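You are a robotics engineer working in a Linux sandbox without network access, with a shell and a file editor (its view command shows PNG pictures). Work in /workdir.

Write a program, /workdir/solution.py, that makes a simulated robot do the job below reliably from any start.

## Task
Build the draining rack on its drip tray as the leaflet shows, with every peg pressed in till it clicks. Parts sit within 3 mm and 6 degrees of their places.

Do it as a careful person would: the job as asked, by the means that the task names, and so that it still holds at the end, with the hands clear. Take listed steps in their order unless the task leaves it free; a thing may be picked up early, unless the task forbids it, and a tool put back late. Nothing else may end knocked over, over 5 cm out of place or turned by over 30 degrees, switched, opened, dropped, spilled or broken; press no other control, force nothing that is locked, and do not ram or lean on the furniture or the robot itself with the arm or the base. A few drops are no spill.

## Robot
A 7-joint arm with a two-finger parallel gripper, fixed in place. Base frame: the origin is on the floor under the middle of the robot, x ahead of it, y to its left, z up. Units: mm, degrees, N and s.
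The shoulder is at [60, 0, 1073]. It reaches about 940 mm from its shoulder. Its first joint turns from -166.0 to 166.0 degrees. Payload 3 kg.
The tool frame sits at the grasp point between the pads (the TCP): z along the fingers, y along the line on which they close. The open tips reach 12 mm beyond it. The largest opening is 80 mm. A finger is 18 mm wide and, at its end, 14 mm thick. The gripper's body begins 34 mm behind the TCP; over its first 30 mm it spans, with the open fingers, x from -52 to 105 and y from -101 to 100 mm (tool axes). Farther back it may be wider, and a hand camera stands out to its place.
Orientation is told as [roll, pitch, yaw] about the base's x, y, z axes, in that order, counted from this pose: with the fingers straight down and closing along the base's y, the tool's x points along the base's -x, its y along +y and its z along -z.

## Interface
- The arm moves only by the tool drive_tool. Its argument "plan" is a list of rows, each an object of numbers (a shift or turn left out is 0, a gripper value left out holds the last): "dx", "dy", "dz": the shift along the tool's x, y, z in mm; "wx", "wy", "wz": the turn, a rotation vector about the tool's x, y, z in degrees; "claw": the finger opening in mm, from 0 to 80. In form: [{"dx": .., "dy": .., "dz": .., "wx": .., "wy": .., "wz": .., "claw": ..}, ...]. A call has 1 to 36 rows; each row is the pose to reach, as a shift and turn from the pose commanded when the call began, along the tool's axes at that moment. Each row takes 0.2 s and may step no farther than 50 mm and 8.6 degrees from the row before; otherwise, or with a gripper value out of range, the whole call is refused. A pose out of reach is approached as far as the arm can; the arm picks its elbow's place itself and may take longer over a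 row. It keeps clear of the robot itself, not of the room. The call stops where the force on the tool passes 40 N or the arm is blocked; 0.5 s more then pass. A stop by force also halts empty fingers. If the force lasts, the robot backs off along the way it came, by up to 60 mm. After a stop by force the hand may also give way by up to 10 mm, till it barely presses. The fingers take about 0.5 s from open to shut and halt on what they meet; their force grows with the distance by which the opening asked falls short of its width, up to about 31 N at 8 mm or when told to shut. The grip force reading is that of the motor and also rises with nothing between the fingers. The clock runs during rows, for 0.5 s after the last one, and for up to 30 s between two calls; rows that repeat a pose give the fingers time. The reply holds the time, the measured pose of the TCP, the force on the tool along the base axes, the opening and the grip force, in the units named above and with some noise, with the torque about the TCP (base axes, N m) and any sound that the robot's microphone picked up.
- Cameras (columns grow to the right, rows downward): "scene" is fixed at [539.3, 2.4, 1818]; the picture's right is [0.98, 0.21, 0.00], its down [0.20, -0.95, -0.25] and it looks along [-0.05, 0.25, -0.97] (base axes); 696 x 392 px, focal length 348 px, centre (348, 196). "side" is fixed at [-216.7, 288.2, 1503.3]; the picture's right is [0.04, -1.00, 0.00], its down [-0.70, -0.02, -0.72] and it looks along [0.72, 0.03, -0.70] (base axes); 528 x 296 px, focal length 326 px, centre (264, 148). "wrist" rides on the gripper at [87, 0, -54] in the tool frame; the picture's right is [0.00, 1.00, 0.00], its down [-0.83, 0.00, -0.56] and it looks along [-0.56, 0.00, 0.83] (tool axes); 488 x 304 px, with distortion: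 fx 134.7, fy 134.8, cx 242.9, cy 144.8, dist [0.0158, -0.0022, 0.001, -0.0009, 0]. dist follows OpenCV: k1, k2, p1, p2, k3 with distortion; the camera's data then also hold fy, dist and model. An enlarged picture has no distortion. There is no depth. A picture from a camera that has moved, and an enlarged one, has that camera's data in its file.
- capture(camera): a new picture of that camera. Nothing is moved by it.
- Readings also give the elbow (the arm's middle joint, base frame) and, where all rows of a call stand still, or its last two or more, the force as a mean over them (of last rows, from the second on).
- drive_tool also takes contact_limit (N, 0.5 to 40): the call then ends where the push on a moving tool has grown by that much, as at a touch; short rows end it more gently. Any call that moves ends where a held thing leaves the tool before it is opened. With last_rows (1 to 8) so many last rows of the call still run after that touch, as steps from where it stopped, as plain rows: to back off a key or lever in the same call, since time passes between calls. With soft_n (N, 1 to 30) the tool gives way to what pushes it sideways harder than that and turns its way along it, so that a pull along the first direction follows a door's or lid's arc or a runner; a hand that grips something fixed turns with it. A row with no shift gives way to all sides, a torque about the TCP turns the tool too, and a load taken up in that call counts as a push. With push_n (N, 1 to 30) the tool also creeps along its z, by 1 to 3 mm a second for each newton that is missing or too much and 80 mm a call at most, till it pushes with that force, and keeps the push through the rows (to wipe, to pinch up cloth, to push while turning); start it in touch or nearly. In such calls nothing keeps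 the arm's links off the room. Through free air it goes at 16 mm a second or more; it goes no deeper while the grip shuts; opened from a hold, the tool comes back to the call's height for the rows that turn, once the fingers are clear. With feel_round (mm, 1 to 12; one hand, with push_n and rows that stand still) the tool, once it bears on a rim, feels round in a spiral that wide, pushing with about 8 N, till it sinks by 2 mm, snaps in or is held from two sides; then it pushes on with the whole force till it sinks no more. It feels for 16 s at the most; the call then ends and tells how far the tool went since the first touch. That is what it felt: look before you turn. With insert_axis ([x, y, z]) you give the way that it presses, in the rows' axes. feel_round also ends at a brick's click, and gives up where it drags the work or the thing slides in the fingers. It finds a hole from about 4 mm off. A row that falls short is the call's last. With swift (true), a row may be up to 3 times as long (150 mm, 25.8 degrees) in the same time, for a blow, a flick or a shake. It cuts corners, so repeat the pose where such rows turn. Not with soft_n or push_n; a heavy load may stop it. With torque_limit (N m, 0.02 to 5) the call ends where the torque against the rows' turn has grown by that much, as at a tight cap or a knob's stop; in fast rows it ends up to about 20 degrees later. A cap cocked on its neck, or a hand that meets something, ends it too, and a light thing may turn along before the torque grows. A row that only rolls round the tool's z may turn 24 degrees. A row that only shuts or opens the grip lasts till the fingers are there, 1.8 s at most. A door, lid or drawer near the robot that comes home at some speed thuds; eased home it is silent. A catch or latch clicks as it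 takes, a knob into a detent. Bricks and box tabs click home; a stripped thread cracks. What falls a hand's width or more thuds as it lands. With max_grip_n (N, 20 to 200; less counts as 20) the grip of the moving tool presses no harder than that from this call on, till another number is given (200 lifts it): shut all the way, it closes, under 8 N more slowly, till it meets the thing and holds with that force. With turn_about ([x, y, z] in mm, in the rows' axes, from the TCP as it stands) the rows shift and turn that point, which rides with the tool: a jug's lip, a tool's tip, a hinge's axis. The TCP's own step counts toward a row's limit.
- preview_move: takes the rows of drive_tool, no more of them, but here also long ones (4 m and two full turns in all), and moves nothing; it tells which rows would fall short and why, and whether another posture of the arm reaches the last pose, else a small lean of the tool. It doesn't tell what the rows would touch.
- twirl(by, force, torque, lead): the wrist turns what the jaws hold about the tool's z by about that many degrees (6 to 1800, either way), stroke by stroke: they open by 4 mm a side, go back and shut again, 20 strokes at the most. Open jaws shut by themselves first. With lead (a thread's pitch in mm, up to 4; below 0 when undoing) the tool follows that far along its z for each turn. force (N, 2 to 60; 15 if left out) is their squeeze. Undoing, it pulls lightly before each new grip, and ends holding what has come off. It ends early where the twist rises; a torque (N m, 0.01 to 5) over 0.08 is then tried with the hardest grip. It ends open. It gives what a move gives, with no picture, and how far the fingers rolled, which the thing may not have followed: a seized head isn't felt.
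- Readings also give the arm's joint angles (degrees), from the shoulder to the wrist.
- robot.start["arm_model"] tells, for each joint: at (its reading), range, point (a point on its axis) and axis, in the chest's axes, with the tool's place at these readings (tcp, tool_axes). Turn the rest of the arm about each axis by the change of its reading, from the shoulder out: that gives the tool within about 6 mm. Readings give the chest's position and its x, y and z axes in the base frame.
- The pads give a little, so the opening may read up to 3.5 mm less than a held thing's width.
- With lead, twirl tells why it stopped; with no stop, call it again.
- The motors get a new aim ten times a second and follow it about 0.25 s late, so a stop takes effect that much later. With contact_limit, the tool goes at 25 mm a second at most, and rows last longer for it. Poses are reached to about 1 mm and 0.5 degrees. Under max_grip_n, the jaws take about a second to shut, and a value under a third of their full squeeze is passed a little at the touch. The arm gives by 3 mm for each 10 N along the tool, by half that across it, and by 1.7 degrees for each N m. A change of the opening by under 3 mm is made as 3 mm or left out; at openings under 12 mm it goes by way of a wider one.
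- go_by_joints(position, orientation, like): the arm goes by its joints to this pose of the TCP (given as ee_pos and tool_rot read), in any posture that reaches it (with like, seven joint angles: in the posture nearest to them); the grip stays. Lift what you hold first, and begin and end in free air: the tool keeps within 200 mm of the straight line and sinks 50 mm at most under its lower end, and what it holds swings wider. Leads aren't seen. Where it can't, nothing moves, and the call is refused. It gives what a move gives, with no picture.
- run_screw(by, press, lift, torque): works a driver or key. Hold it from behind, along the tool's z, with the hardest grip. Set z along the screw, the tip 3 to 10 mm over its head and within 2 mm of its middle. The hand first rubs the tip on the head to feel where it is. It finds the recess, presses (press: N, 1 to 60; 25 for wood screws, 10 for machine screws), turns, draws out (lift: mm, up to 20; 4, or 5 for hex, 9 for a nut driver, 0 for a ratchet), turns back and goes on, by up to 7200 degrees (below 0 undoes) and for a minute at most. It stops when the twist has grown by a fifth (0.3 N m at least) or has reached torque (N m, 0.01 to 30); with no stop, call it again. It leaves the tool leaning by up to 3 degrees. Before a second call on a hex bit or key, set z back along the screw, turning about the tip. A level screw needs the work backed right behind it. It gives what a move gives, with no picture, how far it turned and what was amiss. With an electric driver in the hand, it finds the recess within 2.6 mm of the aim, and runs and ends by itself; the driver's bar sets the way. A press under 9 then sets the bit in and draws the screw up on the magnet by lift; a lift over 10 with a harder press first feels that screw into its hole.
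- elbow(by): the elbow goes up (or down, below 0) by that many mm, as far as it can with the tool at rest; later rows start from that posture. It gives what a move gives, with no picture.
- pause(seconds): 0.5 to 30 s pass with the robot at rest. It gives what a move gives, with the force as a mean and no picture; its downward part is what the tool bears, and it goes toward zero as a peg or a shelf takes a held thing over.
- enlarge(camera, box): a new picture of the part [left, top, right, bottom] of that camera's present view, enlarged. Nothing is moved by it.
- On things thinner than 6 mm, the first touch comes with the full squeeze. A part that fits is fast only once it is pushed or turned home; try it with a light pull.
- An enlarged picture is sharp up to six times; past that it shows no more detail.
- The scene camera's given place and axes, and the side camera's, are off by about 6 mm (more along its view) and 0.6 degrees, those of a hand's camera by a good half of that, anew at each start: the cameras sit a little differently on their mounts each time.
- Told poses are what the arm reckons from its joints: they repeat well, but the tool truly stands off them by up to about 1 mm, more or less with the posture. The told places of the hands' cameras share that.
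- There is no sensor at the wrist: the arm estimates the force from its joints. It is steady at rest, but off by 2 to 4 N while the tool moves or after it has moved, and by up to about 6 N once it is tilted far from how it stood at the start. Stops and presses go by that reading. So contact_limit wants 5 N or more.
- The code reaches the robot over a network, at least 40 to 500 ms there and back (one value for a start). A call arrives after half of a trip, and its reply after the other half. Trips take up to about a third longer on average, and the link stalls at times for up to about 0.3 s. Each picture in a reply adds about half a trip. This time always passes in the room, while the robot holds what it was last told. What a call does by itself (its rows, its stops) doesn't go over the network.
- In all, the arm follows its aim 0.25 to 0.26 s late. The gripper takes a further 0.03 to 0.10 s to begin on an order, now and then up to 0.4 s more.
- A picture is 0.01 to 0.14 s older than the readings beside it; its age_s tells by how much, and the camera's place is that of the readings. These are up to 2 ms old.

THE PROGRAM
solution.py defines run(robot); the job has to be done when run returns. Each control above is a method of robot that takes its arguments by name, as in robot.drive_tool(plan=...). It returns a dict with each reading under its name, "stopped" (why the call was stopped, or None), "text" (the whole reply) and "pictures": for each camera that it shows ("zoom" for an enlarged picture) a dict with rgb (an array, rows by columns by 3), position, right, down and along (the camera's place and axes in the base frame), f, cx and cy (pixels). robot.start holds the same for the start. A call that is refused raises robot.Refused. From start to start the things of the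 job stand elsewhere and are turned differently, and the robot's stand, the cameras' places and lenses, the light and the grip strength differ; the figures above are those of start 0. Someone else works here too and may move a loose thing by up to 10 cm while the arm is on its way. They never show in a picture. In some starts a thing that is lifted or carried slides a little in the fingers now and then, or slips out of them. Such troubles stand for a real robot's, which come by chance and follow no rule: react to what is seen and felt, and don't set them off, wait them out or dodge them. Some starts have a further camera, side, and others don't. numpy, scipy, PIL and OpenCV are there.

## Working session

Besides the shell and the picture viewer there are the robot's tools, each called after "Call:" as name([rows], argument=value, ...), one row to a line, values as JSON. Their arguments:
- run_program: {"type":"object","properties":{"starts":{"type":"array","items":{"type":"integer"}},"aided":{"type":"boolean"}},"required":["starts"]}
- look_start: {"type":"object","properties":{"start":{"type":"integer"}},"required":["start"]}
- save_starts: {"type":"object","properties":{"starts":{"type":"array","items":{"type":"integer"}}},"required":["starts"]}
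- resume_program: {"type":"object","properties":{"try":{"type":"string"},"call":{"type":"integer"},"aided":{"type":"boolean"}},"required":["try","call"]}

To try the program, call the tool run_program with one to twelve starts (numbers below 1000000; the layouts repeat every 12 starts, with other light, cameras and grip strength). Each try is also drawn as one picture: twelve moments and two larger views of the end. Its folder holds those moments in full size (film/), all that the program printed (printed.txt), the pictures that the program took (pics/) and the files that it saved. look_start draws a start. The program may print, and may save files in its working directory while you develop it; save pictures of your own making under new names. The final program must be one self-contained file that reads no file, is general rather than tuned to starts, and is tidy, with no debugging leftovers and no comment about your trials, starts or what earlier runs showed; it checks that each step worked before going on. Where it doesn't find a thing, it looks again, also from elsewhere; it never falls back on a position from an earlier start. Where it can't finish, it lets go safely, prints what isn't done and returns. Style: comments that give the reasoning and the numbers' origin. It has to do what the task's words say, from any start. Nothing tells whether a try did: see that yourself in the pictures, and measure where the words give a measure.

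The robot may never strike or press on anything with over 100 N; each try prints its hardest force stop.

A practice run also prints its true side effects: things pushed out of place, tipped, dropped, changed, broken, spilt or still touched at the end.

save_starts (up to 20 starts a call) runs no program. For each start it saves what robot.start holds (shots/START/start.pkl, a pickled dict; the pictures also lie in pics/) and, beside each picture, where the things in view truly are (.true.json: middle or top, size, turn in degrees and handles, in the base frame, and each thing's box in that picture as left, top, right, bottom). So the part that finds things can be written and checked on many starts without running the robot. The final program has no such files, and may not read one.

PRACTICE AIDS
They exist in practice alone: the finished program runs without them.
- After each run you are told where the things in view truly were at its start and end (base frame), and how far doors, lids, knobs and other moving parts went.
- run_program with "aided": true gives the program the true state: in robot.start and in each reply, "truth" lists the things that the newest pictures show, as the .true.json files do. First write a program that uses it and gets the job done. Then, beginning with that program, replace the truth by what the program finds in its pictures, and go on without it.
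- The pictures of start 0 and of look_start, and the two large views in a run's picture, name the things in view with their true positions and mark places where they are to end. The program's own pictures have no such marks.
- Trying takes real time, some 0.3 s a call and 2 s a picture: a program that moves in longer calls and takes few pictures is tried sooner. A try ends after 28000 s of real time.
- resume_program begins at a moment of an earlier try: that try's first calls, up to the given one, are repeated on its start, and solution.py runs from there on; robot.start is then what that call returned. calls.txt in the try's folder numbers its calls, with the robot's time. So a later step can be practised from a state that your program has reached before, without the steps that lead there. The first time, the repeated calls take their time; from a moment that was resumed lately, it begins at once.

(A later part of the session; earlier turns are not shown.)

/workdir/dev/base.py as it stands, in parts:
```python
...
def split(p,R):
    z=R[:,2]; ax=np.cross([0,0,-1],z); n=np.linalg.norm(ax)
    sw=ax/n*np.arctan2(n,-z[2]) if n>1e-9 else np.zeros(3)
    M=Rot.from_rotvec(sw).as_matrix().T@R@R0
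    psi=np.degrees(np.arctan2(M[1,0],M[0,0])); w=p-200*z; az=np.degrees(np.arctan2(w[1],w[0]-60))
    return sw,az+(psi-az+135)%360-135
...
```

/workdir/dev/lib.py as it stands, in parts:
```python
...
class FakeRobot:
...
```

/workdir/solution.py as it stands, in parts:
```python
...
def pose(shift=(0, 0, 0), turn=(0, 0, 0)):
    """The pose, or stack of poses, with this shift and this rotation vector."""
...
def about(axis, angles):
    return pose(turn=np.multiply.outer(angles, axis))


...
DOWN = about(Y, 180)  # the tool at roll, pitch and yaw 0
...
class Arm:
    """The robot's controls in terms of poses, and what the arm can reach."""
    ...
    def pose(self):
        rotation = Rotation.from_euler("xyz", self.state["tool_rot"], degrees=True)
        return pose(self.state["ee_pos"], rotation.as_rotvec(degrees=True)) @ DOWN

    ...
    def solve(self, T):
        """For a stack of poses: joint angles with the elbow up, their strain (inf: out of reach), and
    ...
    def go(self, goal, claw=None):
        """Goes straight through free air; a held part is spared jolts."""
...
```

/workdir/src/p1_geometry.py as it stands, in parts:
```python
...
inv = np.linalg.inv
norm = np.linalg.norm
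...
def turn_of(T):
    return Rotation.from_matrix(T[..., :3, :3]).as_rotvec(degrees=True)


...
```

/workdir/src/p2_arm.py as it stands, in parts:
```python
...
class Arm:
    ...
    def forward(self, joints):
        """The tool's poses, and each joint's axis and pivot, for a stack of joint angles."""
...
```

```bash
cd /workdir; sed -n 341,680p src/p5_job.py; cat dev/tail.py; cat dev/build.sh dev/lg.sh
```

```text
            arm.slide(-3 * Z, 6, stride=1)  # a thin part that lies flat needs the tips right down on the bench
        if part.kind.on_rim(inv(plan.in_hand)):
            arm.slide(-1.2 * Z)  # about 4 N keep the tips from riding up on the peg
        self.jostled |= self.on_tray(part)
        arm.grip(0)
        if arm.state["stopped"]:  # tips that drag on the bench can jam
            arm.slide(1.2 * Z)
            arm.grip(0)
        if not plan.width - 3.5 < arm.width < plan.width + 2:  # the pads give by up to 3.5
            arm.grip(plan.opening)
            raise Trouble("the fingers did not close on it as they should")
        offset = (inv(arm.pose) @ plan.pick)[:3, 3] * (1, 0, 1)  # across the pads it has been centred
        arm.holding, self.load = True, (part, pose(offset) @ plan.in_hand)

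    def check_hold(self):
        """Sees how the part truly sits in the fingers."""
        part, in_hand = self.load
        expected = self.arm.pose @ in_hand
        view = self.shoot(np.vstack(apply(raised(expected, (0, -MOST_SLIDE)), part.kind.shape.skin(8))))
        view.cover()
        T, match = measure_hold(view, part.kind, expected)
        self.load = part, inv(view.tool) @ T
        return view

    def tool_for(self, target):
        """The tool's pose for having the held part at the target."""
        part, in_hand = self.load
        tool = target @ inv(in_hand)
        cost = Planner(self.arm, self.room(part)).rate(raised(tool, 2)[None], np.array([self.arm.width + 6]))
        if np.isinf(cost[0]):
            raise Trouble("it has slid too far in the fingers")
        return tool

    def line_up(self, target, height):
        """Carries the part to so high above a pose. Gives the tool's pose for having it there."""
        self.arm.slide(25 * Z)  # slowly out of whatever it stands in; the holder is 20 deep
        self.travel(raised(target @ inv(self.load[1]), height + 20))
        self.check_hold()
        tool = self.tool_for(target)
        if norm(turn_of(tool @ inv(self.arm.pose))) > 5:
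            self.travel(raised(tool, height + 20))
        self.arm.settle(raised(tool, height))
        return tool

    def let_go(self, opening):
        arm, (part, in_hand) = self.arm, self.load
        if arm.push > 6:  # the arm gives by 0.3 mm for each newton, and would spring down
            arm.slide(0.3 * (arm.push - 3) * Z)
        part.pose, self.load = arm.pose @ in_hand, None
        arm.grip(opening)
        arm.slide(Planner(arm, self.room(part)).run_up(arm.pose, opening))

    def put_down(self, target):
        """Stands or lays the part on the board, lowering it till it touches."""
        self.line_up(target, 10)
        self.arm.slide(-(10 + MOST_SLIDE) * Z, 6, stride=3)
        self.let_go(min(80, self.arm.width + 24))

    def shove(self, part, start, shift):
        """Pushes a lying peg along with the shut fingers."""
        arm = self.arm
        self.travel(raised(start, 35), 0)
        for aside in (0, 1.5, -1.5):  # the groove in the holder is only 4 wider than the fingers
            arm.settle(raised(start @ pose(aside * X), 25))
            if not arm.slide(-25 * Z, 8, stride=5):
                break
        else:
            raise Trouble("the fingers met something")
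        self.jostled = True
        before = arm.pose
        arm.slide(shift, 10, stride=8)
        part.pose = pose((arm.pose - before)[:3, 3] - 4 * shift / norm(shift)) @ part.pose
        arm.slide(-3 * shift / norm(shift))

    def bear_down(self, tool, short, force):
        """Steps down till there is a click, a push of this force, or the tool is so far short of this pose.

        Steps of 2.5 mm add 8 N at most. They push straighter than push_n does, and unlike a stop at a
        touch, after which the hand gives way, they tell the true depth. Gives the height left over.
        """
        arm = self.arm
        for _ in range(24):
            if arm.clicked or arm.pose[2, 3] - tool[2, 3] < short or arm.push > force:
                break
            arm.slide(-2.5 * Z)
        return arm.pose[2, 3] - tool[2, 3]

    def set_in(self, seat):
        """Lowers a part that fits loosely into its seat, feeling for the way in if it meets an edge."""
        arm, entry = self.arm, self.load[0].kind.entry
        for _ in range(3):
            tool = self.line_up(self.target(seat), entry + 7)
            unloaded = arm.push
            arm.slide((tool[2, 3] - MOST_SLIDE - arm.aim[2, 3]) * Z, 8, stride=5)
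            proud = self.bear_down(tool, 2, unloaded + 9)
            if proud > 4:  # edges are met 7 mm or more over the seat
                self.jostled = True
                arm.drive([pose()] * 5, push_n=10, feel_round=5, insert_axis=(-arm.pose[2, :3]).tolist())
                proud = self.bear_down(tool, 2, unloaded + 9)
            if proud <= 4:
                return self.let_go(min(80, arm.width + Planner.RELEASE))
            arm.slide(max(0, entry - 15 - proud) * Z)
        raise Trouble("it would not go in")

    def press_in(self, seat):
        """Presses the held peg into its hole; with a hand that leans too much, only stands it in there.

        Its chamfer finds the hole from 2 mm off. Feeling round would tilt it in the fingers, so after a
        miss the aim is put right by a picture. A peg that hangs on its chamfer pops in at about 10 N,
        its catch takes 15 N, and at about 23 N it slides in the fingers.
        """
        arm, (part, in_hand), target = self.arm, self.load, self.target(seat)
        entry, tool = part.kind.entry, target @ inv(in_hand)
        offset = part.kind.foot(part.pose) - part.kind.foot(target)
        if norm(offset[:2]) < 4 and offset[2] < entry - 3:  # it stands in its hole already, maybe askew
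            arm.go(raised(tool, max(offset[2], 5)))
        else:
            tool = self.line_up(target, entry + 4)
        straight = angle(tool[:3, 2], -Z) < Planner.PRESS_LEAN
        for attempt in range(8):
            unloaded = arm.push
            # The catch begins 5 mm short of the seat.
            if self.bear_down(tool, 7, unloaded + 15) < entry - 6 and straight:
                self.bear_down(tool, -MOST_SLIDE, unloaded + 24)
            if arm.clicked:
                break
            view = self.check_hold()
            held = arm.pose @ self.load[1]
            proud = held[2, 3] - target[2, 3]
            if proud < 2.5 and part.strayed:
                self.load = part, self.load[1] @ UPSIDE_DOWN
                raise Trouble("it met no catch, so it is upside down")
            if proud < entry - 6:
                break
            held, aim = measure_miss(view, part.kind, held, target, self.carrier(seat))
            self.load, self.jostled = (part, inv(arm.pose) @ held), True
            arm.slide((arm.pose[2, 3] + 4 - arm.aim[2, 3]) * Z)
            # Where pictures don't help, ever wider random tries do.
            tool = self.tool_for(pose(self.rng.normal(0, 0.3 * attempt, 3) * (1, 1, 0)) @ aim)
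            arm.settle(raised(tool, entry + 4))
        else:
            raise Trouble("its hole was not found")
        self.let_go(arm.width + Planner.RELEASE)
        if straight and not arm.clicked:
            raise Trouble("it did not click")

    def is_seated(self, part, seat):
        """Whether the part is seen, from any of three sides, within the task's 3 mm and 6 degrees of its seat."""
        self.track_tray()
        part.doubted = False
        shape, target = DIVIDER_TOP if part.kind is DIVIDER else part.kind.shape, self.target(seat)
        for yaw in (0, 60, -60):
            views = self.look(part, target, yaw)
            # Pictures tell height least well: it counts as seated unless a freer fit is clearly better.
            T, match = fit_pose(views, shape, target, np.diag((1.5, 1.5, 0.1, 0.4, 0.4, 1)), (2.5, 1.5, 1))
            high, high_match = fit_pose(views, shape, raised(target, 3), np.diag((1.5, 1.5, 3, 2, 2, 1)))
            if high_match.support > match.support + 0.08:
                T, match = high, high_match
            if is_there(views, shape, T, match):
                part.pose = T
                if norm((T - target)[:3, 3]) < 3 and angle(T[:3, 2], Z) < 5:
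                    return True
        return False

    def stays(self, part):
        """Whether a part is in its seat, as far as is known; if that is in doubt it is looked at again."""
        if part.seated and part.doubted:
            part.seated = self.is_seated(part, next(seat for seat in self.seats if seat.part is part))
        return part.seated

    def free_hand(self):
        """After trouble: puts a held part down on the nearest free spot, or else right where it is."""
        arm = self.arm
        if arm.holding:
            part, in_hand = self.load
            part.pose = arm.pose @ in_hand
            with suppress(Trouble):
                self.put_down(Planner(arm, self.room(part)).parking(part, in_hand, arm.width))
        if arm.holding:
            with suppress(Trouble):
                arm.slide((self.tray[2, 3] + TABLE_Z - arm.pose[2, 3]) * Z, 6, stride=2)
                self.let_go(min(80, arm.width + 24))
        if self.load:  # it fell, somewhere under the hand
            part, in_hand = self.load
            T = arm.pose @ in_hand
            part.pose, self.load = raised(T, -self.room(part).lift(T, part.kind.shape.skin(8))), None

    # ---- the job

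    def insert(self, part, seat):
        """Puts the held part into its seat. Tells whether it is home, and not just stood there."""
        if part.kind.clicks:
            self.press_in(seat)
            return self.arm.clicked
        self.set_in(seat)
        if not self.is_seated(part, seat):
            raise Trouble("it is not seen in its place")
        return True

    def book(self, part, seat):
        """Notes that the part is home."""
        seat.part, part.seated, self.arm.clicked = part, True, False
        if part.kind.clicks:
            part.pose = self.target(seat)
        if part.kind is PEG:  # from now on it is a piece of its rail
            rail = seat.on[0].part
            rail.kind = RAILS[RAILS.index(rail.kind) + 1]
            self.parts.remove(part)

    def bring(self, part, seat=None, avoid=()):
        """Brings a part into its seat, or else aside, trying again after trouble. False: there is no way to."""
        failures = 0
        for _ in range(30):
            try:
                self.track_tray()
                if seat and not all(self.stays(under.part) for under in seat.on):
                    return False
                if not self.stays(part):
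                    self.locate(part)
                target = seat and self.target(seat)
                if seat and self.arm.clicked and norm((part.pose - target)[:3, 3]) < 4:
                    return True  # it went home in the very move that went wrong
                self.arm.clicked = False
                self.notice_changes(part)
                planner = Planner(self.arm, self.room(part))
                plan = planner.plan(part, target, avoid, self.rng if failures > 1 else None)
                if plan is None:
                    stroke = planner.shove(part)
                    if stroke is None:
                        return False
                    self.shove(part, *stroke)
                    continue
                self.take(part, plan)
                part.seated = part.blocked = False
                if not plan.final:
                    self.put_down(plan.target)
                if seat is None or plan.final and self.insert(part, seat):
                    return True
            except Trouble as trouble:
                print(f"{part.kind.name}: {trouble}")
                self.free_hand()
                self.jostled |= self.on_tray(part)
                failures += 1
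                if failures == 10:
                    break
        raise Trouble(f"a {part.kind.name} could not be brought to its place")

    def resting_on(self, part):
        """The parts that sit loosely on this one."""
        return [seat.part for seat in self.seats
                if seat.filled and not seat.kind.clicks and any(under.part is part for under in seat.on)]

    def obstacles(self, part, target):
        """As few parts as will do that have to go for this one to get to the target, the uppermost first."""
        def feasible(gone):
            planner = Planner(self.arm, HeightMap(self.tray, [p for p in self.others(part) if p not in gone]))
            return planner.plan(part, target) is not None or planner.shove(part) is not None

        seated = [seat.part for seat in self.seats if seat.filled and not seat.kind.clicks]
        gone = seated + [other for other in self.others(part) if not other.seated]
        if not feasible(gone):
            raise Trouble(f"there is no way to take a {part.kind.name}")
        for other in list(gone):  # what is built already is the first to be let off
            rest = [third for third in gone if third is not other]
            far = min(norm((other.pose - T)[:2, 3]) for T in (part.pose, target)) > 400
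            if not any(other in self.resting_on(third) for third in rest) and (far or feasible(rest)):
                gone = rest
        return gone[::-1]

    def make_way(self, part, seat):
        """Puts aside what keeps the hand from a part; if that was built already, then the part as well."""
        target = self.target(seat)
        obstacles = self.obstacles(part, target)
        dismantled = any(other.seated for other in obstacles)
        for other in obstacles:
            if not self.resting_on(other):
                self.bring(other, avoid=(part.pose[:3, 3], target[:3, 3]))
        if dismantled:
            self.bring(part)

    def choose(self, seat):
        """The part for a seat. One that fell on the tray comes first, as every further peg hems it in more;
        then upright ones, which leaves room to turn the others over."""
        owned = [other.part for other in self.seats]
        free = [part for part in self.parts if part.kind is seat.kind and part not in owned]
        return seat.part or min(free, key=lambda part: (not self.on_tray(part), part.blocked, part.pose[2, 2] < 0.9))

    def fill_seats(self):
        """Always goes on with the first empty seat, so what had to come off again is put back in its turn."""
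        for _ in range(len(self.seats) + 20):
            seat = next((seat for seat in self.seats if not seat.filled), None)
            if seat is None:
                return
            part = self.choose(seat)
            if self.resting_on(part):
                self.bring(self.resting_on(part)[-1])
            elif self.bring(part, seat):
                self.book(part, seat)
            elif all(under.filled for under in seat.on):
                part.blocked = True
                if self.on_tray(part) or self.choose(seat).blocked:  # else its fellows go first, and make room
                    self.make_way(part, seat)

    def inspect(self):
        """Looks once more at the parts that only their weight holds in place. Tells whether all are there."""
        for seat in self.seats:
            if seat.filled and not seat.kind.clicks:
                seat.part.seated = self.is_seated(seat.part, seat)
        return all(seat.filled for seat in self.seats)

    def build(self):
        self.find_tray()
        self.find_parts()
        for _ in range(2):
            self.fill_seats()
            if self.inspect():
                return

    def withdraw(self):
        self.free_hand()
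        if self.tray is not None:
            self.hover(self.tray[:3, 3], 300, ahead=-150)

    def report(self):
        empty = Counter(seat.kind.name for seat in self.seats if not seat.filled)
        if not empty:
            return "The rack is built, and every peg has clicked."
        return "Not in place: " + ", ".join(f"{count} x {name}" for name, count in empty.items())


def run(robot):
    job = Job(robot)
    for stage in (job.build, job.withdraw):
        try:
            stage()
        except (Trouble, robot.Refused) as trouble:
            print(f"Stopped: {trouble}")
    print(job.report())


# ======== development tail: logs what the program does (not part of the final program) ========
import pickle as _pk, time as _tm, traceback as _tb, functools as _ft
np.set_printoptions(precision=1, suppress=True, linewidth=200)
_DROP = {'bearer': .1, 'rail': .1, 'plate peg': .4, 'tall peg': .5, 'pot': .5, 'divider': .5}
_L = {'f': None, 'job': None, 'n': 0, 'truth': None, 'views': [], 'calls': 0}
def _log(*a): print('%3d %5.0f' % (_L['calls'], _L['job'].arm.state['clock']), *a, file=_L['f'], flush=True)
def _loc(T):
    tr = _L['job'].tray
    T = T if tr is None else inv(tr) @ T
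    return '%s up%s' % (T[:3, 3], T[2, :3].round(2).tolist())
_NAMES = {'bearer': 'short bearer', 'rail': 'peg rail', 'plate peg': 'plate peg', 'tall peg': 'tall glass peg', 'pot': 'cutlery pot', 'divider': 'cutlery divider'}
def _err(kind, T):
    c = [t for t in _L['truth'] or [] if t['name'] == _NAMES[kind.name]]
    if not c: return ''
    t = min(c, key=lambda t: norm(T[:3, 3] - t['centre']))
    return 'ERR%s tilt %.0f/%.0f' % (T[:3, 3] - t['centre'], angle(T[:3, 2], Z), t['tilt'])
def _draw(views, shape, T, tag):
    ims = []
    for v in views:
        im = v.rgb.astype(np.uint8).copy(); Tc = inv(v.pose) @ T
        for q in v.project(apply(Tc, outline(v, shape, Tc)[0])): im[int(q[1] + .5), int(q[0] + .5)] = (255, 0, 255)
        ims.append(im)
    _L['n'] += 1; name = 'v%03d_%s' % (_L['n'], tag.replace(' ', ''))
    cv2.imwrite(name + '.jpg', np.hstack(ims)[..., ::-1], [1, 92]); return name
class _Robot:
    def __init__(s, r): s._r = r; s.start = r.start; s.Refused = r.Refused
    def __getattr__(s, k):
        f = getattr(s._r, k)
        def g(**kw):
            j = _L['job']; drop = False
            if _DROP and k == 'drive_tool' and j:
                if not (j.arm.holding and j.load): _L['when'] = None
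                else:
                    part = j.load[0]; rg = _L.setdefault('rng', np.random.default_rng(int(s.start['pictures']['scene']['rgb'].sum())))
                    if _L.get('when') is None:
                        _L['when'] = int(rg.integers(2, 16)) if rg.random() < _DROP[part.kind.name] and not getattr(part, 'dropped', 0) else 10 ** 6
                    if _L['when'] < len(kw['plan']):
                        drop = part.dropped = True; n = _L['when']; _L['when'] = 10 ** 6
                        kw = dict(plan=kw['plan'][:n] + [dict(x, claw=min(80, j.arm.width + 14)) for x in (kw['plan'][n:] + kw['plan'][-1:] * 2)[:3]])
                    _L['when'] -= len(kw['plan'])
            r = f(**kw); _L['calls'] += 1
            if drop:
                f(plan=[dict(dz=0)] * 2); r = dict(f(plan=[dict(claw=0)] * 3), stopped='dropped'); _L['calls'] += 2; _log('DROP', part.kind.name, r['width'])
            if r.get('truth') is not None: _L['truth'] = r['truth']
            _L.setdefault('joints', []).append(r.get('joint angles'))
            if k == 'enlarge': _L['views'].append((_L['calls'], r['pictures']['zoom'], _L['job'].arm.pose, _L['job'].arm.width))
            if k == 'drive_tool':
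                x = [l[:110] for l in r['text'].split('\n') if l.split(':')[0] not in ('clock','ee_pos','tool_rot','wrist_force','moment','width','grasp_force','joint angles','elbow','chest position','chest axes',"joints allow a turn about the tool's z of",'truth','mean force','stops so far')]
                x = ['TOUCH' if 'changed by as much' in l else l for l in x]
                if x or abs(r['wrist_force'][2]) > 6: _log('      ', [o for o in kw if o != 'plan'], 'z', r['ee_pos'][2], 'F', r['wrist_force'], 'w', r['width'], x)
            return r
        return g
def _wrap(owner, name, after):
    f = owner[name] if isinstance(owner, dict) else getattr(owner, name)
    @_ft.wraps(f)
    def g(*a, **k):
        r = f(*a, **k); after(r, *a); return r
    if isinstance(owner, dict): owner[name] = g
    else: setattr(owner, name, g)
def _there(r, views, shape, T, m):
    kind = [k for k in (BEARER, *RAILS, PEG, TALL_PEG, POT, DIVIDER) if k.shape is shape or k is DIVIDER][0]
    _log('  see', kind.name, r, _loc(T), 's%.2f d%.2f n%d c%.2f' % (m.support, m.detail, m.length, contrast(views, shape, T, T[None], 1.5)[0]), _err(kind, T), _draw(views, shape, T, kind.name))
_wrap(globals(), 'is_there', _there)
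_wrap(globals(), 'match_tray', lambda r, *a: _log('match %.2f' % r[0], r[1][:3, 3], turn_of(r[1])))
_wrap(globals(), 'calibrate', lambda r, v, *a: _log('calib', r[0][:3, 3], '%.2f s%.2f' % (turn_of(r[0])[2], r[1].support), v[0].camera.mount[:3, 3], turn_of(v[0].camera.mount), v[0].camera.white))
_wrap(globals(), 'candidates', lambda r, v, kind, *a: _log('cands', kind.name, [('%.2f' % s, (inv(_L['job'].tray) @ T)[:3, 3].round().astype(int).tolist()) for T, s in sorted(r, key=lambda x: -x[1])[:4]]))
_wrap(Planner, 'plan', lambda r, s, part, *a: _log('PLAN none') if r is None else _log('PLAN', part.kind.name, 'lean %.0f>%.0f' % (angle(r.pick[:3, 2], -Z), angle((r.target @ inv(r.in_hand))[:3, 2], -Z)), 'grip', inv(r.in_hand)[:3, 3], 'open', r.opening, 'FINAL' if r.final else 'VIA', _loc(r.target)))
_wrap(Planner, 'shove', lambda r, *a: r and _log('SHOVE', _loc(r[0]), r[1] @ _L['job'].tray[:3, :3]))
_wrap(Job, 'obstacles', lambda r, *a: _log('OBSTACLES', [(p.kind.name, _loc(p.pose)[:22]) for p in r]))
_tt = Job.track_tray
def _track(s):
    j, before = s.jostled, s.tray; _tt(s)
    if j: _log('  TRAY', (inv(before) @ s.tray)[:3, 3], _last['s'][-1:], _draw(_last['views'], FITTINGS, s.tray, 'tray'))
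Job.track_tray = _track
_last = {}
_L['rec'] = []
_wrap(Job, 'shoot', lambda r, *a: setattr(r, 'call', _L['calls']))
def _rec(what):
    def f(r, views, kind, *a):
        _L['rec'].append(dict(what=what, calls=[v.call for v in views], kind=kind.name, guess=a[0] if what == 'measure' else None,
            parts=[(p.kind.name, p.pose) for p in _L['job'].parts], truth=[t for t in _L['truth'] or [] if t['name'] == _NAMES[kind.name]]))
    return f
_wrap(globals(), 'measure', _rec('measure')); _wrap(globals(), 'candidates', _rec('candidates'))
_fp = fit_pose
def fit_pose(views, shape, *a, **k):
    r = _fp(views, shape, *a, **k); _last['views'] = views; _last.setdefault('s', []).append('%.2f' % r[1].support); return r
_wrap(globals(), 'measure_hold', lambda r, *a: _last.update(m=r[1]))
_ch = Job.check_hold
def _check_hold(s):
    before = s.load[1]; _last['s'] = []; v = _ch(s); m = _last['m']; part, now = s.load; T = s.arm.pose @ now
    _L['rec'].append(dict(what='hold', calls=[v.call], kind=part.kind.name, guess=s.arm.pose @ before, truth=[t for t in _L['truth'] or [] if t['name'] == _NAMES[part.kind.name]]))
    _log('  hold', 'd', (now - before)[:3, 3], turn_of(now @ inv(before)), 's%.2f d%.2f fits%d' % (m.support, m.detail, len(_last['s']) - 9), 'n', m.length, 'w', s.arm.width, _err(part.kind, T), 'EXP' + _err(part.kind, s.arm.pose @ before)[3:], _draw(_last['views'], part.kind.shape, T, 'hold')); return v
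Job.check_hold = _check_hold
_wrap(globals(), 'measure_miss', lambda r, v, kind, held, seat, c: _log('  MISS foot-hole', (r[0] @ (0, 0, kind.shape.lowest(UPRIGHT), 1) - r[1] @ (0, 0, kind.shape.lowest(UPRIGHT), 1))[:3], 'tilt %.1f' % angle(r[0][:3, 2], Z), 'seat d', (r[1] - seat)[:3, 3], _err(kind, r[0]), _draw([v], kind.shape, r[0], 'miss')))
def _crisp(r, v, T):
    _L['rec'].append(dict(what='end', calls=[v.call], guess=T)); _log('  END? %.2f' % r, _draw([v], PEG.shape, T, 'end'))
_wrap(globals(), 'footness', _crisp)
_ti = Trouble.__init__
def _trouble(s, *a):
    _ti(s, *a); _log('TROUBLE', a, _loc(_L['job'].arm.pose), _L['job'].arm.state['joint angles'], _last.get('s', [])[-1:])
Trouble.__init__ = _trouble
_ji = Job.__init__
def _job_init(s, r): _ji(s, r); _L['job'] = s
Job.__init__ = _job_init
_KINDS = [BEARER, *RAILS, PEG, TALL_PEG, POT, DIVIDER]
def _state(j):
    return dict(tray=j.tray.tolist(), parts=[(_KINDS.index(p.kind), p.pose.tolist(), p.seated, p.strayed) for p in j.parts],
                seats=[None if s.part is None else j.parts.index(s.part) if s.part in j.parts else -1 for s in j.seats]) if j.tray is not None else None
_br = Job.bring
def _bring(s, part, *a, **k):
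    _L.setdefault('states', {})[_L['calls']] = _state(s); _log('BRING', part.kind.name, 'aside' if not a or a[0] is None else 'seat %d' % s.seats.index(a[0])); return _br(s, part, *a, **k)
Job.bring = _bring
_run = run
def run(robot):
    _L['f'] = open('log.txt', 'w'); t = _tm.time()
    try: _run(_Robot(robot))
    except Exception: print(_tb.format_exc()[-400:]); print(_tb.format_exc(), file=_L['f'], flush=True)
    finally:
        j = _L['job']; _log('END real %.0f s, cpu %.0f s' % (_tm.time() - t, _tm.process_time()))
        _pk.dump(dict(joints=_L['joints'], rec=_L['rec'], views=_L['views'], tray=j.tray, mount=j.camera.mount, white=j.camera.white, parts=[(p.kind.name, p.pose) for p in j.parts], states=_L.get('states')), open('dump.pkl', 'wb'))
#!/bin/sh
# build.sh [final]
cd /workdir; cat src/p[0-9]_*.py > solution.py; [ "$1" = final ] || cat dev/tail.py >> solution.py; python3 -m py_compile solution.py && wc -l solution.py
#!/bin/sh
# lg.sh RUN FROM TO [pattern] : compact log lines between two call numbers
awk -v a=$2 -v b=$3 '$1>=a && $1<=b' /workdir/runs/$1/log.txt | grep -E "${4:-.}" | sed -E "s/ +/ /g; s/^ ?([0-9]+) [0-9]+/\1/; s/-0\.0/0/g; s/([0-9])\.0([],])/\1\2/g; s/plate peg/peg/g; s/\['contact_limit'\]/cl/; s/_(platepeg|hold|rail|tray|miss|end|bearer|pot|divider|tallpeg)$//; s/, /,/g" | cut -c1-${5:-150}
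```

```bash
cd /workdir; cat dev/t_c2.py; cat dev/lib.py | head -80; ls runs | tr '\n' ' '; du -sh runs; df -h . | tail -1
```

```text
from lib import *
from multiprocessing import Pool
KN={k.name:k for k in KIND.values()}
def one(run):
    V,D=load_run(run); out=[]; done=set()
    for r in D.get('rec',[]):
        if r['what']=='candidates' and r['kind'] in('plate peg','tall peg') and r['calls'][-1] not in done and len(r['calls'])==2:
            done.add(r['calls'][-1]); kind=KN[r['kind']]
            parts=[Part(KN[k],T) for k,T in r['parts'] if T is not None]
            # pegs already home belong to their rail
            mine=[p for p in parts if p.kind is kind]
            lost=max(mine,key=lambda p:min([norm(p.pose[:3,3]-t['centre']) for t in r['truth']]+[150])-norm(p.pose[:2,3]-(V[r['calls'][0]].tool[:2,3]+V[r['calls'][1]].tool[:2,3])/2)/10); parts.remove(lost)
            known=lambda c:any(norm(p.pose[:3,3]-c)<5 for p in parts)
            free=[]
            for t in r['truth']:
                c=np.array(t['centre'])
                if known(c): continue
                if t['tilt']<3 and abs(c[2]-815)<2.5: parts.append(Part(kind,pose(c)))
                else: free.append(c)
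            vs=[V[c] for c in r['calls']]
            for v in vs: v.cover(parts)
            f=candidates(vs,kind,HeightMap(D['tray'],parts),lost.pose[:3,3])+candidates(vs,kind,HeightMap(D['tray'],[]),lost.pose[:3,3])
            e=[(s,evidence(vs,kind,T[None])[0],min([norm(T[:3,3]-c) for c in free]+[999])) for T,s in f]
            tr=[x for x in e if x[2]<20]; fa=[x for x in e if x[2]>45]
            fm=lambda l:['%.2f/%.2f'%x[:2] for x in sorted(l,key=lambda x:-x[0])[:2]]+['e%.2f'%max([x[1] for x in l]+[0])]
            out.append('%s %d %s T%s F%s'%(run[:3]+run[9:],r['calls'][0],kind.name[0],fm(tr),fm(fa)))
    return out
if __name__=='__main__':
    runs=[f.split('/')[3] for f in sorted(glob.glob('/workdir/runs/*/dump.pkl')) if f.split('/')[3]>'018']
    for o in map(one,runs):
        for l in o: print(l.replace("'",''))
# loads the sections as one module for offline tests
import types,glob,sys,pickle,json,time
import numpy as np
S=types.ModuleType('sol'); sys.modules['sol']=S
exec(compile(''.join(open(f).read() for f in sorted(glob.glob('/workdir/src/p[0-9]_*.py'))),'sol','exec'),S.__dict__)
globals().update({k:v for k,v in S.__dict__.items() if not k.startswith('__')})
np.set_printoptions(precision=2,suppress=True,linewidth=170)
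ORG={0:(534.7,336.1),1:(463.7,477.1),2:(534.7,477.1),3:(534.7,477.1),4:(569.7,371.1),9:(569.7,371.1),5:(428.7,371.1),6:(534.7,407.1),7:(463.7,407.1),8:(569.7,442.1),10:(499.7,301.1),11:(499.7,301.1)}
def true_tray(n): return pose((*ORG[n%12],752),-45*Z)
KIND={'short bearer':BEARER,'peg rail':RAIL,'plate peg':PEG,'tall glass peg':TALL_PEG,'cutlery pot':POT,'cutlery divider':DIVIDER}
def true_pose(t):
    T=pose(t['centre'],t['yaw']*Z); n=t['name']
    if t['tilt']==90: T=T@about(X,-90)
    elif t['tilt']==95: T=pose(t['centre'],-10*Z)@about(Y,95.5)@about(Z,45)
    elif t['tilt']==18: T=T@about(X,18)
    elif t['tilt']==11: T=T@about(Y,11)
    return T
def truths(n):
    th={}
    for f in glob.glob(f'/workdir/shots/{n%12}/pics/*.true.json'):
        for t in json.load(open(f))['things']: th[(t['name'],tuple(t['centre']))]=t
    return [t for t in th.values() if t['name'] in KIND]
class FakeRobot:
    def __init__(s,n): s.start=pickle.load(open(f'/workdir/shots/{n}/start.pkl','rb'))
def load8(n):
    sh=pickle.load(open(f'/workdir/runs/008_start{n}/shots.pkl','rb'))[0]; cam=Camera(); V={}
    for s in sh:
        V.setdefault(s['tag'],[]).append(View(s,cam if s['cam']=='wrist' else Camera(),frame(s['ee'][1].T,s['ee'][0]),s['width']))
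    return V,cam
def draw(items,name='/workdir/dev/a.png',cols=3,w=480):
    ims=[]
    for view,things,*txt in items:
        k=w/view.size[0]; im=cv2.resize(view.rgb.astype(np.uint8),(w,int(w*.625)),interpolation=cv2.INTER_CUBIC); ky=int(w*.625)/view.size[1]
        for shape,T in things:
            Tc=inv(view.pose)@T; p,_,_=outline(view,shape,Tc)
            for q in view.project(apply(Tc,p)): cv2.circle(im,(int((q[0]+.5)*k),int((q[1]+.5)*ky)),0,(255,0,255),1)
        if txt: cv2.putText(im,str(txt[0]),(4,14),0,.45,(255,0,0),1)
        ims.append(im)
    while len(ims)%cols: ims.append(np.zeros_like(ims[0]))
    cv2.imwrite(name,np.vstack([np.hstack(ims[i:i+cols]) for i in range(0,len(ims),cols)])[...,::-1])
def xyzr(T): return np.r_[T[:3,3],turn_of(T)]
def load_run(path):
    D=pickle.load(open(f'/workdir/runs/{path}/dump.pkl','rb')); cam=Camera(); cam.mount,cam.white=D['mount'],D['white']
    return {c:View(p,cam,T,w) for c,p,T,w in D['views']},D
def pegs(tray): return [Part(PEG,tray@pose((u,v,33))) for v in HOLDER_PLATE_V for u in HOLDER_U]+[Part(TALL_PEG,tray@pose((u,95,58))) for u in HOLDER_U]
def show(ims,cols=3,w=480,name='/workdir/dev/a.png'):
    out=[]
    for im in ims:
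        if im.ndim==2: im=np.repeat(im[...,None]*255,3,2)
        out.append(cv2.resize(im.astype(np.uint8),(w,int(w*.625)),interpolation=cv2.INTER_AREA))
    while len(out)%cols: out.append(np.zeros_like(out[0]))
    cv2.imwrite(name,np.vstack([np.hstack(out[i:i+cols]) for i in range(0,len(out),cols)])[...,::-1])
002_start1 003_start0 004_start4 005_start10 006_start10 007_start10 008_start0 008_start1 008_start10 008_start11 008_start2 008_start3 008_start4 008_start5 008_start6 008_start7 008_start8 008_start9 009_start10 011_start10 012_start1200 012_start1202 012_start1205 012_start1207 013_start1200 013_start1202 013_start1205 014_start1205 014_start2402 014_start2403 014_start2404 014_start2406 014_start2407 014_start2409 014_start2411 015_start2403 016_start1205 016_start2400 016_start2401 016_start2404 016_start2405 016_start2406 016_start2408 016_start2409 017_start2409 018_start3600 018_start3602 018_start3604 018_start3607 018_start3609 018_start3610 019_start3602 020_start3602 021_start3602 022_start3602 023_start3600 023_start3602 023_start3604 023_start3607 023_start3609 023_start3611 024_start3600 024_start3604 024_start3611 024_start4801 024_start4805 024_start4810 026_start3611 027_start4810 5.2G	runs
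/dev/vda        252G  6.7G   75G   9% /
```

```bash
cd /workdir; cat > dev/joints.py <<'E'
import sys, glob, pickle, numpy as np
np.set_printoptions(precision=0, suppress=True, linewidth=220)
for d in sorted(glob.glob('/workdir/runs/' + sys.argv[1])):
    try: D = pickle.load(open(d + '/dump.pkl', 'rb'))
    except Exception as e: continue
    J = np.array([j for j in D.get('joints', []) if j is not None])
    if not len(J): continue
    print(d.split('/')[-1], len(J), 'j3', J[::max(1, len(J) // 16), 2], 'max|j3|', abs(J[:, 2]).max(), 'j1', J[:, 0].min(), J[:, 0].max())
    del D
E
python3 dev/joints.py '02[3-7]*'
```

```text
023_start3600 688 j3 [ 11.  26.  37.  30.   6. -15.  -3.  18.   1.   1.  22.  16.  50.  25.  36.  45.] max|j3| 59.7 j1 -27.6 65.2
023_start3602 494 j3 [14. 14. 14. 22. 24. 13.  8.  6.  4. 15. 10. -8.  5.  3. 16. 18. 10.] max|j3| 50.2 j1 -16.3 62.5
023_start3604 616 j3 [ -4.  -0.   4.  11.  -4. -17. -16. -14.  -5.  -9. -10.  -7.  10.  64.  31.  16.  18.] max|j3| 72.0 j1 -51.4 65.6
023_start3607 803 j3 [-20.  11.  22.  18.  32.  39.  18.  50.  57.  57.  36.  58.  65.  47.  69.  40.  61.] max|j3| 139.2 j1 -88.8 88.5
023_start3609 373 j3 [ 5. 11. 42. 25.  8.  8. 18.  8. 24.  2.  6.  4.  7. 27. 18. 21. 11.] max|j3| 48.9 j1 -17.5 55.9
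023_start3611 313 j3 [  2.  15. -19. -15. -36. -19. -57. -59. -40.  -9. -39. -33. -34. -21. -41. -41. -36.] max|j3| 82.4 j1 2.1 116.3
024_start3600 556 j3 [11.  7. 26. 37. 58. 22. 11. 13. 22. 18.  9. 31. 41. 49. 34. 37. 45.] max|j3| 73.4 j1 -52.5 52.5
024_start3604 510 j3 [ -4.   2.   6. -13.  -2. -26.  -8.  -6.  -7.  -9.  -0.  -6.  12.   1.  -1.  -8. -15.] max|j3| 30.8 j1 2.1 65.7
024_start3611 507 j3 [  2.  -4.  -7. -22. -28. -42. -36. -57. -39. -59. -39. -40. -29. -52. -44. -44. -55.] max|j3| 81.1 j1 2.1 117.7
024_start4801 865 j3 [-0.  7. 14. 21.  4. 41. 22. 19. 53. 19. 42. 33. 37. 56. 32. 50. 40.] max|j3| 77.8 j1 -72.4 76.1
024_start4805 755 j3 [ -4.  12.  51.   0.  -7. -10.  -6. -37. -50. -44. -18. -20. -24. -19. -18.  -3.   0.] max|j3| 78.6 j1 -34.7 110.5
024_start4810 424 j3 [ -9.   4.   4.  15.  23.  -9.   1. -10. -24. -11. -12. -22. -25. -34. -31. -24.  -0.] max|j3| 36.0 j1 1.1 70.0
026_start3611 83 j3 [-47. -55. -24. -46. -22. -54. -26. -32. -20. -21. -24. -24. -25. -25. -20. -14. -23.] max|j3| 64.4 j1 21.3 89.1
027_start4810 283 j3 [-15. -11.  -8.  -0. -12. -15. -21.   4. -18. -42.  -4. -44. -40. -75. -66. -79. -75.] max|j3| 135.5 j1 -0.9 164.0
```

```bash
cd /workdir; cat src/p[12]_*.py > solution.py; cat >> solution.py <<'E'

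np.set_printoptions(precision=0, suppress=True, linewidth=200)
def run(robot):
    arm = Arm(robot)
    def say(t): print(t, np.array(arm.state['joint angles']), np.array(arm.state['elbow']), np.array(arm.state['ee_pos']), round(arm.state['clock'], 1), arm.state.get('stopped'))
    for radius, z in ((600, 1000), (450, 1050), (350, 1050)):
        goal = pose(arm.shoulder * (1, 1, 0)) @ about(Z, 30) @ pose((radius, 0, z)) @ DOWN
        arm.go(goal); say('at')
        ideal = arm.solve(goal[None])[0][0]; print(' ideal', ideal)
        for how in ('elbow', 'joints'):
            like = ideal + (-55, 0, 65, 0, 0, 0, 0)
            try:
                arm.state = robot.go_by_joints(position=arm.state['ee_pos'], orientation=arm.state['tool_rot'], like=like.tolist()); say(' swung')
                if how == 'elbow':
                    arm.state = robot.elbow(by=300); say(' elbow'); print('  ', arm.state['text'].split('\n')[0][:150])
                else:
                    arm.state = robot.go_by_joints(position=arm.state['ee_pos'], orientation=arm.state['tool_rot'], like=ideal.tolist()); say(' joints')
            except robot.Refused as e: print('refused', str(e)[:200])
            arm.aim = arm.pose
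E
```

```text
(no output)
```

Call:
run_program(starts=[10], aided=true)

```text
start 10: the program ran to its end; ended at 26 s after 15 calls; force stops 0; side effects: none; picture: runs/028_start10/film.png
truly, at the start (base frame, mm): short bearer middle [361.0, 389.0, 758.0], turned 45.0 degrees; short bearer middle [322.0, 428.0, 758.0], turned 45.0 degrees; peg rail middle [297.0, 481.0, 758.0], turned 45.0 degrees; peg rail middle [258.0, 520.0, 758.0], turned 45.0 degrees; cutlery pot middle [817.0, -59.0, 790.0], turned 60.0 degrees; cutlery divider middle [665.0, -93.0, 799.0], turned -89.0 degrees; plate peg middle [608.0, 14.0, 785.0], turned -45.0 degrees; plate peg middle [647.0, 53.0, 785.0], turned -45.0 degrees; plate peg middle [686.0, 92.0, 785.0], turned -45.0 degrees; plate peg middle [725.0, 131.0, 785.0], turned -45.0 degrees; plate peg middle [643.0, -21.0, 785.0], turned -45.0 degrees; plate peg middle [682.0, 18.0, 785.0], turned -45.0 degrees; plate peg middle [721.0, 57.0, 785.0], turned -45.0 degrees; plate peg middle [760.0, 95.0, 785.0], turned -45.0 degrees; tall glass peg middle [764.0, 170.0, 810.0], turned -45.0 degrees; tall glass peg middle [799.0, 134.0, 810.0], turned -45.0 degrees
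truly, at the end (base frame, mm): short bearer middle [361.0, 389.0, 758.0], turned 45.0 degrees; short bearer middle [322.0, 428.0, 758.0], turned 45.0 degrees; peg rail middle [297.0, 481.0, 758.0], turned 45.0 degrees; peg rail middle [258.0, 520.0, 758.0], turned 45.0 degrees; cutlery pot middle [817.0, -59.0, 790.0], turned 60.0 degrees; cutlery divider middle [665.0, -93.0, 799.0], turned -89.0 degrees; plate peg middle [608.0, 14.0, 785.0], turned -45.0 degrees; plate peg middle [647.0, 53.0, 785.0], turned -45.0 degrees; plate peg middle [686.0, 92.0, 785.0], turned -45.0 degrees; plate peg middle [725.0, 131.0, 785.0], turned -45.0 degrees; plate peg middle [643.0, -21.0, 785.0], turned -45.0 degrees; plate peg middle [682.0, 18.0, 785.0], turned -45.0 degrees; plate peg middle [721.0, 57.0, 785.0], turned -45.0 degrees; plate peg middle [760.0, 95.0, 785.0], turned -45.0 degrees; tall glass peg middle [764.0, 170.0, 810.0], turned -45.0 degrees; tall glass peg middle [799.0, 134.0, 810.0], turned -45.0 degrees
at [ 46.  13. -17. 112.   5.  55.  -3.] [ 182.   91. 1362.] [ 580.  300. 1000.] 2.4 None
 ideal [ 30.  13.   0. 112.   0.  55.  -0.]
 swung [-16.  19.  50. 112. -17.  56.  12.] [ 227.   17. 1353.] [ 580.  300. 1000.] 5.2 None
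 elbow [ -5.  16.  37. 112. -11.  55.   8.] [ 214.   37. 1359.] [ 580.  300. 1000.] 6.3 None
   clock: 6.3
 swung [-16.  20.  50. 112. -17.  56.  12.] [ 227.   17. 1353.] [ 580.  300. 1000.] 7.5 None
 joints [ 30.  13.  -0. 112.   0.  54.  -0.] [ 191.   76. 1362.] [ 580.  300. 1000.] 9.7 None
at [ 30. -16.   0. 139.   0.  56.  -0.] [  55.   -2. 1400.] [ 450.  225. 1050.] 11.1 None
 ideal [ 30. -15.   0. 139.   0.  57.   0.]
 swung [-17. -22.  44. 138.  18.  59. -14.] [  16.   74. 1388.] [ 450.  224. 1051.] 13.2 None
 elbow [ -8. -19.  36. 139.  14.  58. -11.] [  25.   54. 1393.] [ 450.  224. 1051.] 14.3 None
   clock: 14.3
 swung [-16. -22.  44. 138.  18.  58. -14.] [  16.   72. 1389.] [ 450.  224. 1051.] 15.4 None
 joints [ 29. -16.   1. 139.   0.  56.  -0.] [  54.   -2. 1400.] [ 449.  225. 1051.] 17.5 None
at [ 29. -35.   1. 155.   1.  60.  -1.] [ -38.  -53. 1380.] [ 363.  174. 1050.] 18.6 None
 ideal [ 30. -34.   0. 155.   0.  60.   0.]
 swung [-12. -44.  39. 154.  29.  66. -24.] [-100.   88. 1344.] [ 364.  174. 1050.] 20.6 None
 elbow [ 21. -35.   8. 155.   6.  59.  -5.] [ -51.  -30. 1379.] [ 364.  174. 1049.] 22.2 None
   clock: 22.2
 swung [-12. -44.  39. 154.  30.  66. -25.] [-100.   89. 1344.] [ 364.  174. 1049.] 23.9 None
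 joints [ 29. -35.   0. 155.   1.  59.  -1.] [ -38.  -55. 1380.] [ 364.  175. 1049.] 25.9 None
```

```bash
cd /workdir/dev; cat > t_sq.py <<'E'
from lib import *
arm=Arm(FakeRobot(0)); print(arm.limits.tolist())
for run in ('023_start3607','024_start4801','027_start4810'):
    J=np.array([j for j in pickle.load(open(f'/workdir/runs/{run}/dump.pkl','rb'))['joints'] if j is not None])
    J=J[abs(J[:,2])>30]; T=arm.forward(J)[0]; I,s,_=arm.solve(T); ok=np.isfinite(s); J,T,I=J[ok],T[ok],I[ok]
    M=arm.forward((J+I)/2)[0]; d=norm((M-T)[:,:3,3],axis=1); dz=(M-T)[:,2,3]; tr=norm(turn_of(M@inv(T)),axis=1)
    for lo,hi in((30,45),(45,60),(60,90),(90,180)):
        m=(abs(J[:,2])>=lo)&(abs(J[:,2])<hi)
        if m.any(): print(run,lo,hi,m.sum(),'dev max %.0f dz min %.0f turn %.0f'%(d[m].max(),dz[m].min(),tr[m].max()),'ideal j3 max %.0f'%abs(I[m,2]).max())
E
python3 t_sq.py
```

```text
[[-164.0, 164.0], [-99.0, 99.0], [-164.0, 164.0], [6.0, 174.0], [-164.0, 164.0], [-33.0, 179.0], [-209.0, 119.0]]
023_start3607 30 45 155 dev max 55 dz min -32 turn 12 ideal j3 max 3
023_start3607 45 60 203 dev max 126 dz min -91 turn 21 ideal j3 max 4
023_start3607 60 90 145 dev max 258 dz min -201 turn 77 ideal j3 max 2
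023_start3607 90 180 14 dev max 372 dz min -170 turn 36 ideal j3 max 3
024_start4801 30 45 359 dev max 40 dz min -34 turn 5 ideal j3 max 2
024_start4801 45 60 133 dev max 226 dz min -171 turn 44 ideal j3 max 2
024_start4801 60 90 29 dev max 220 dz min -178 turn 41 ideal j3 max 3
027_start4810 30 45 48 dev max 24 dz min -22 turn 3 ideal j3 max 0
027_start4810 45 60 16 dev max 51 dz min -46 turn 6 ideal j3 max 0
027_start4810 60 90 34 dev max 93 dz min -90 turn 12 ideal j3 max 0
027_start4810 90 180 28 dev max 529 dz min -167 turn 41 ideal j3 max 0
```

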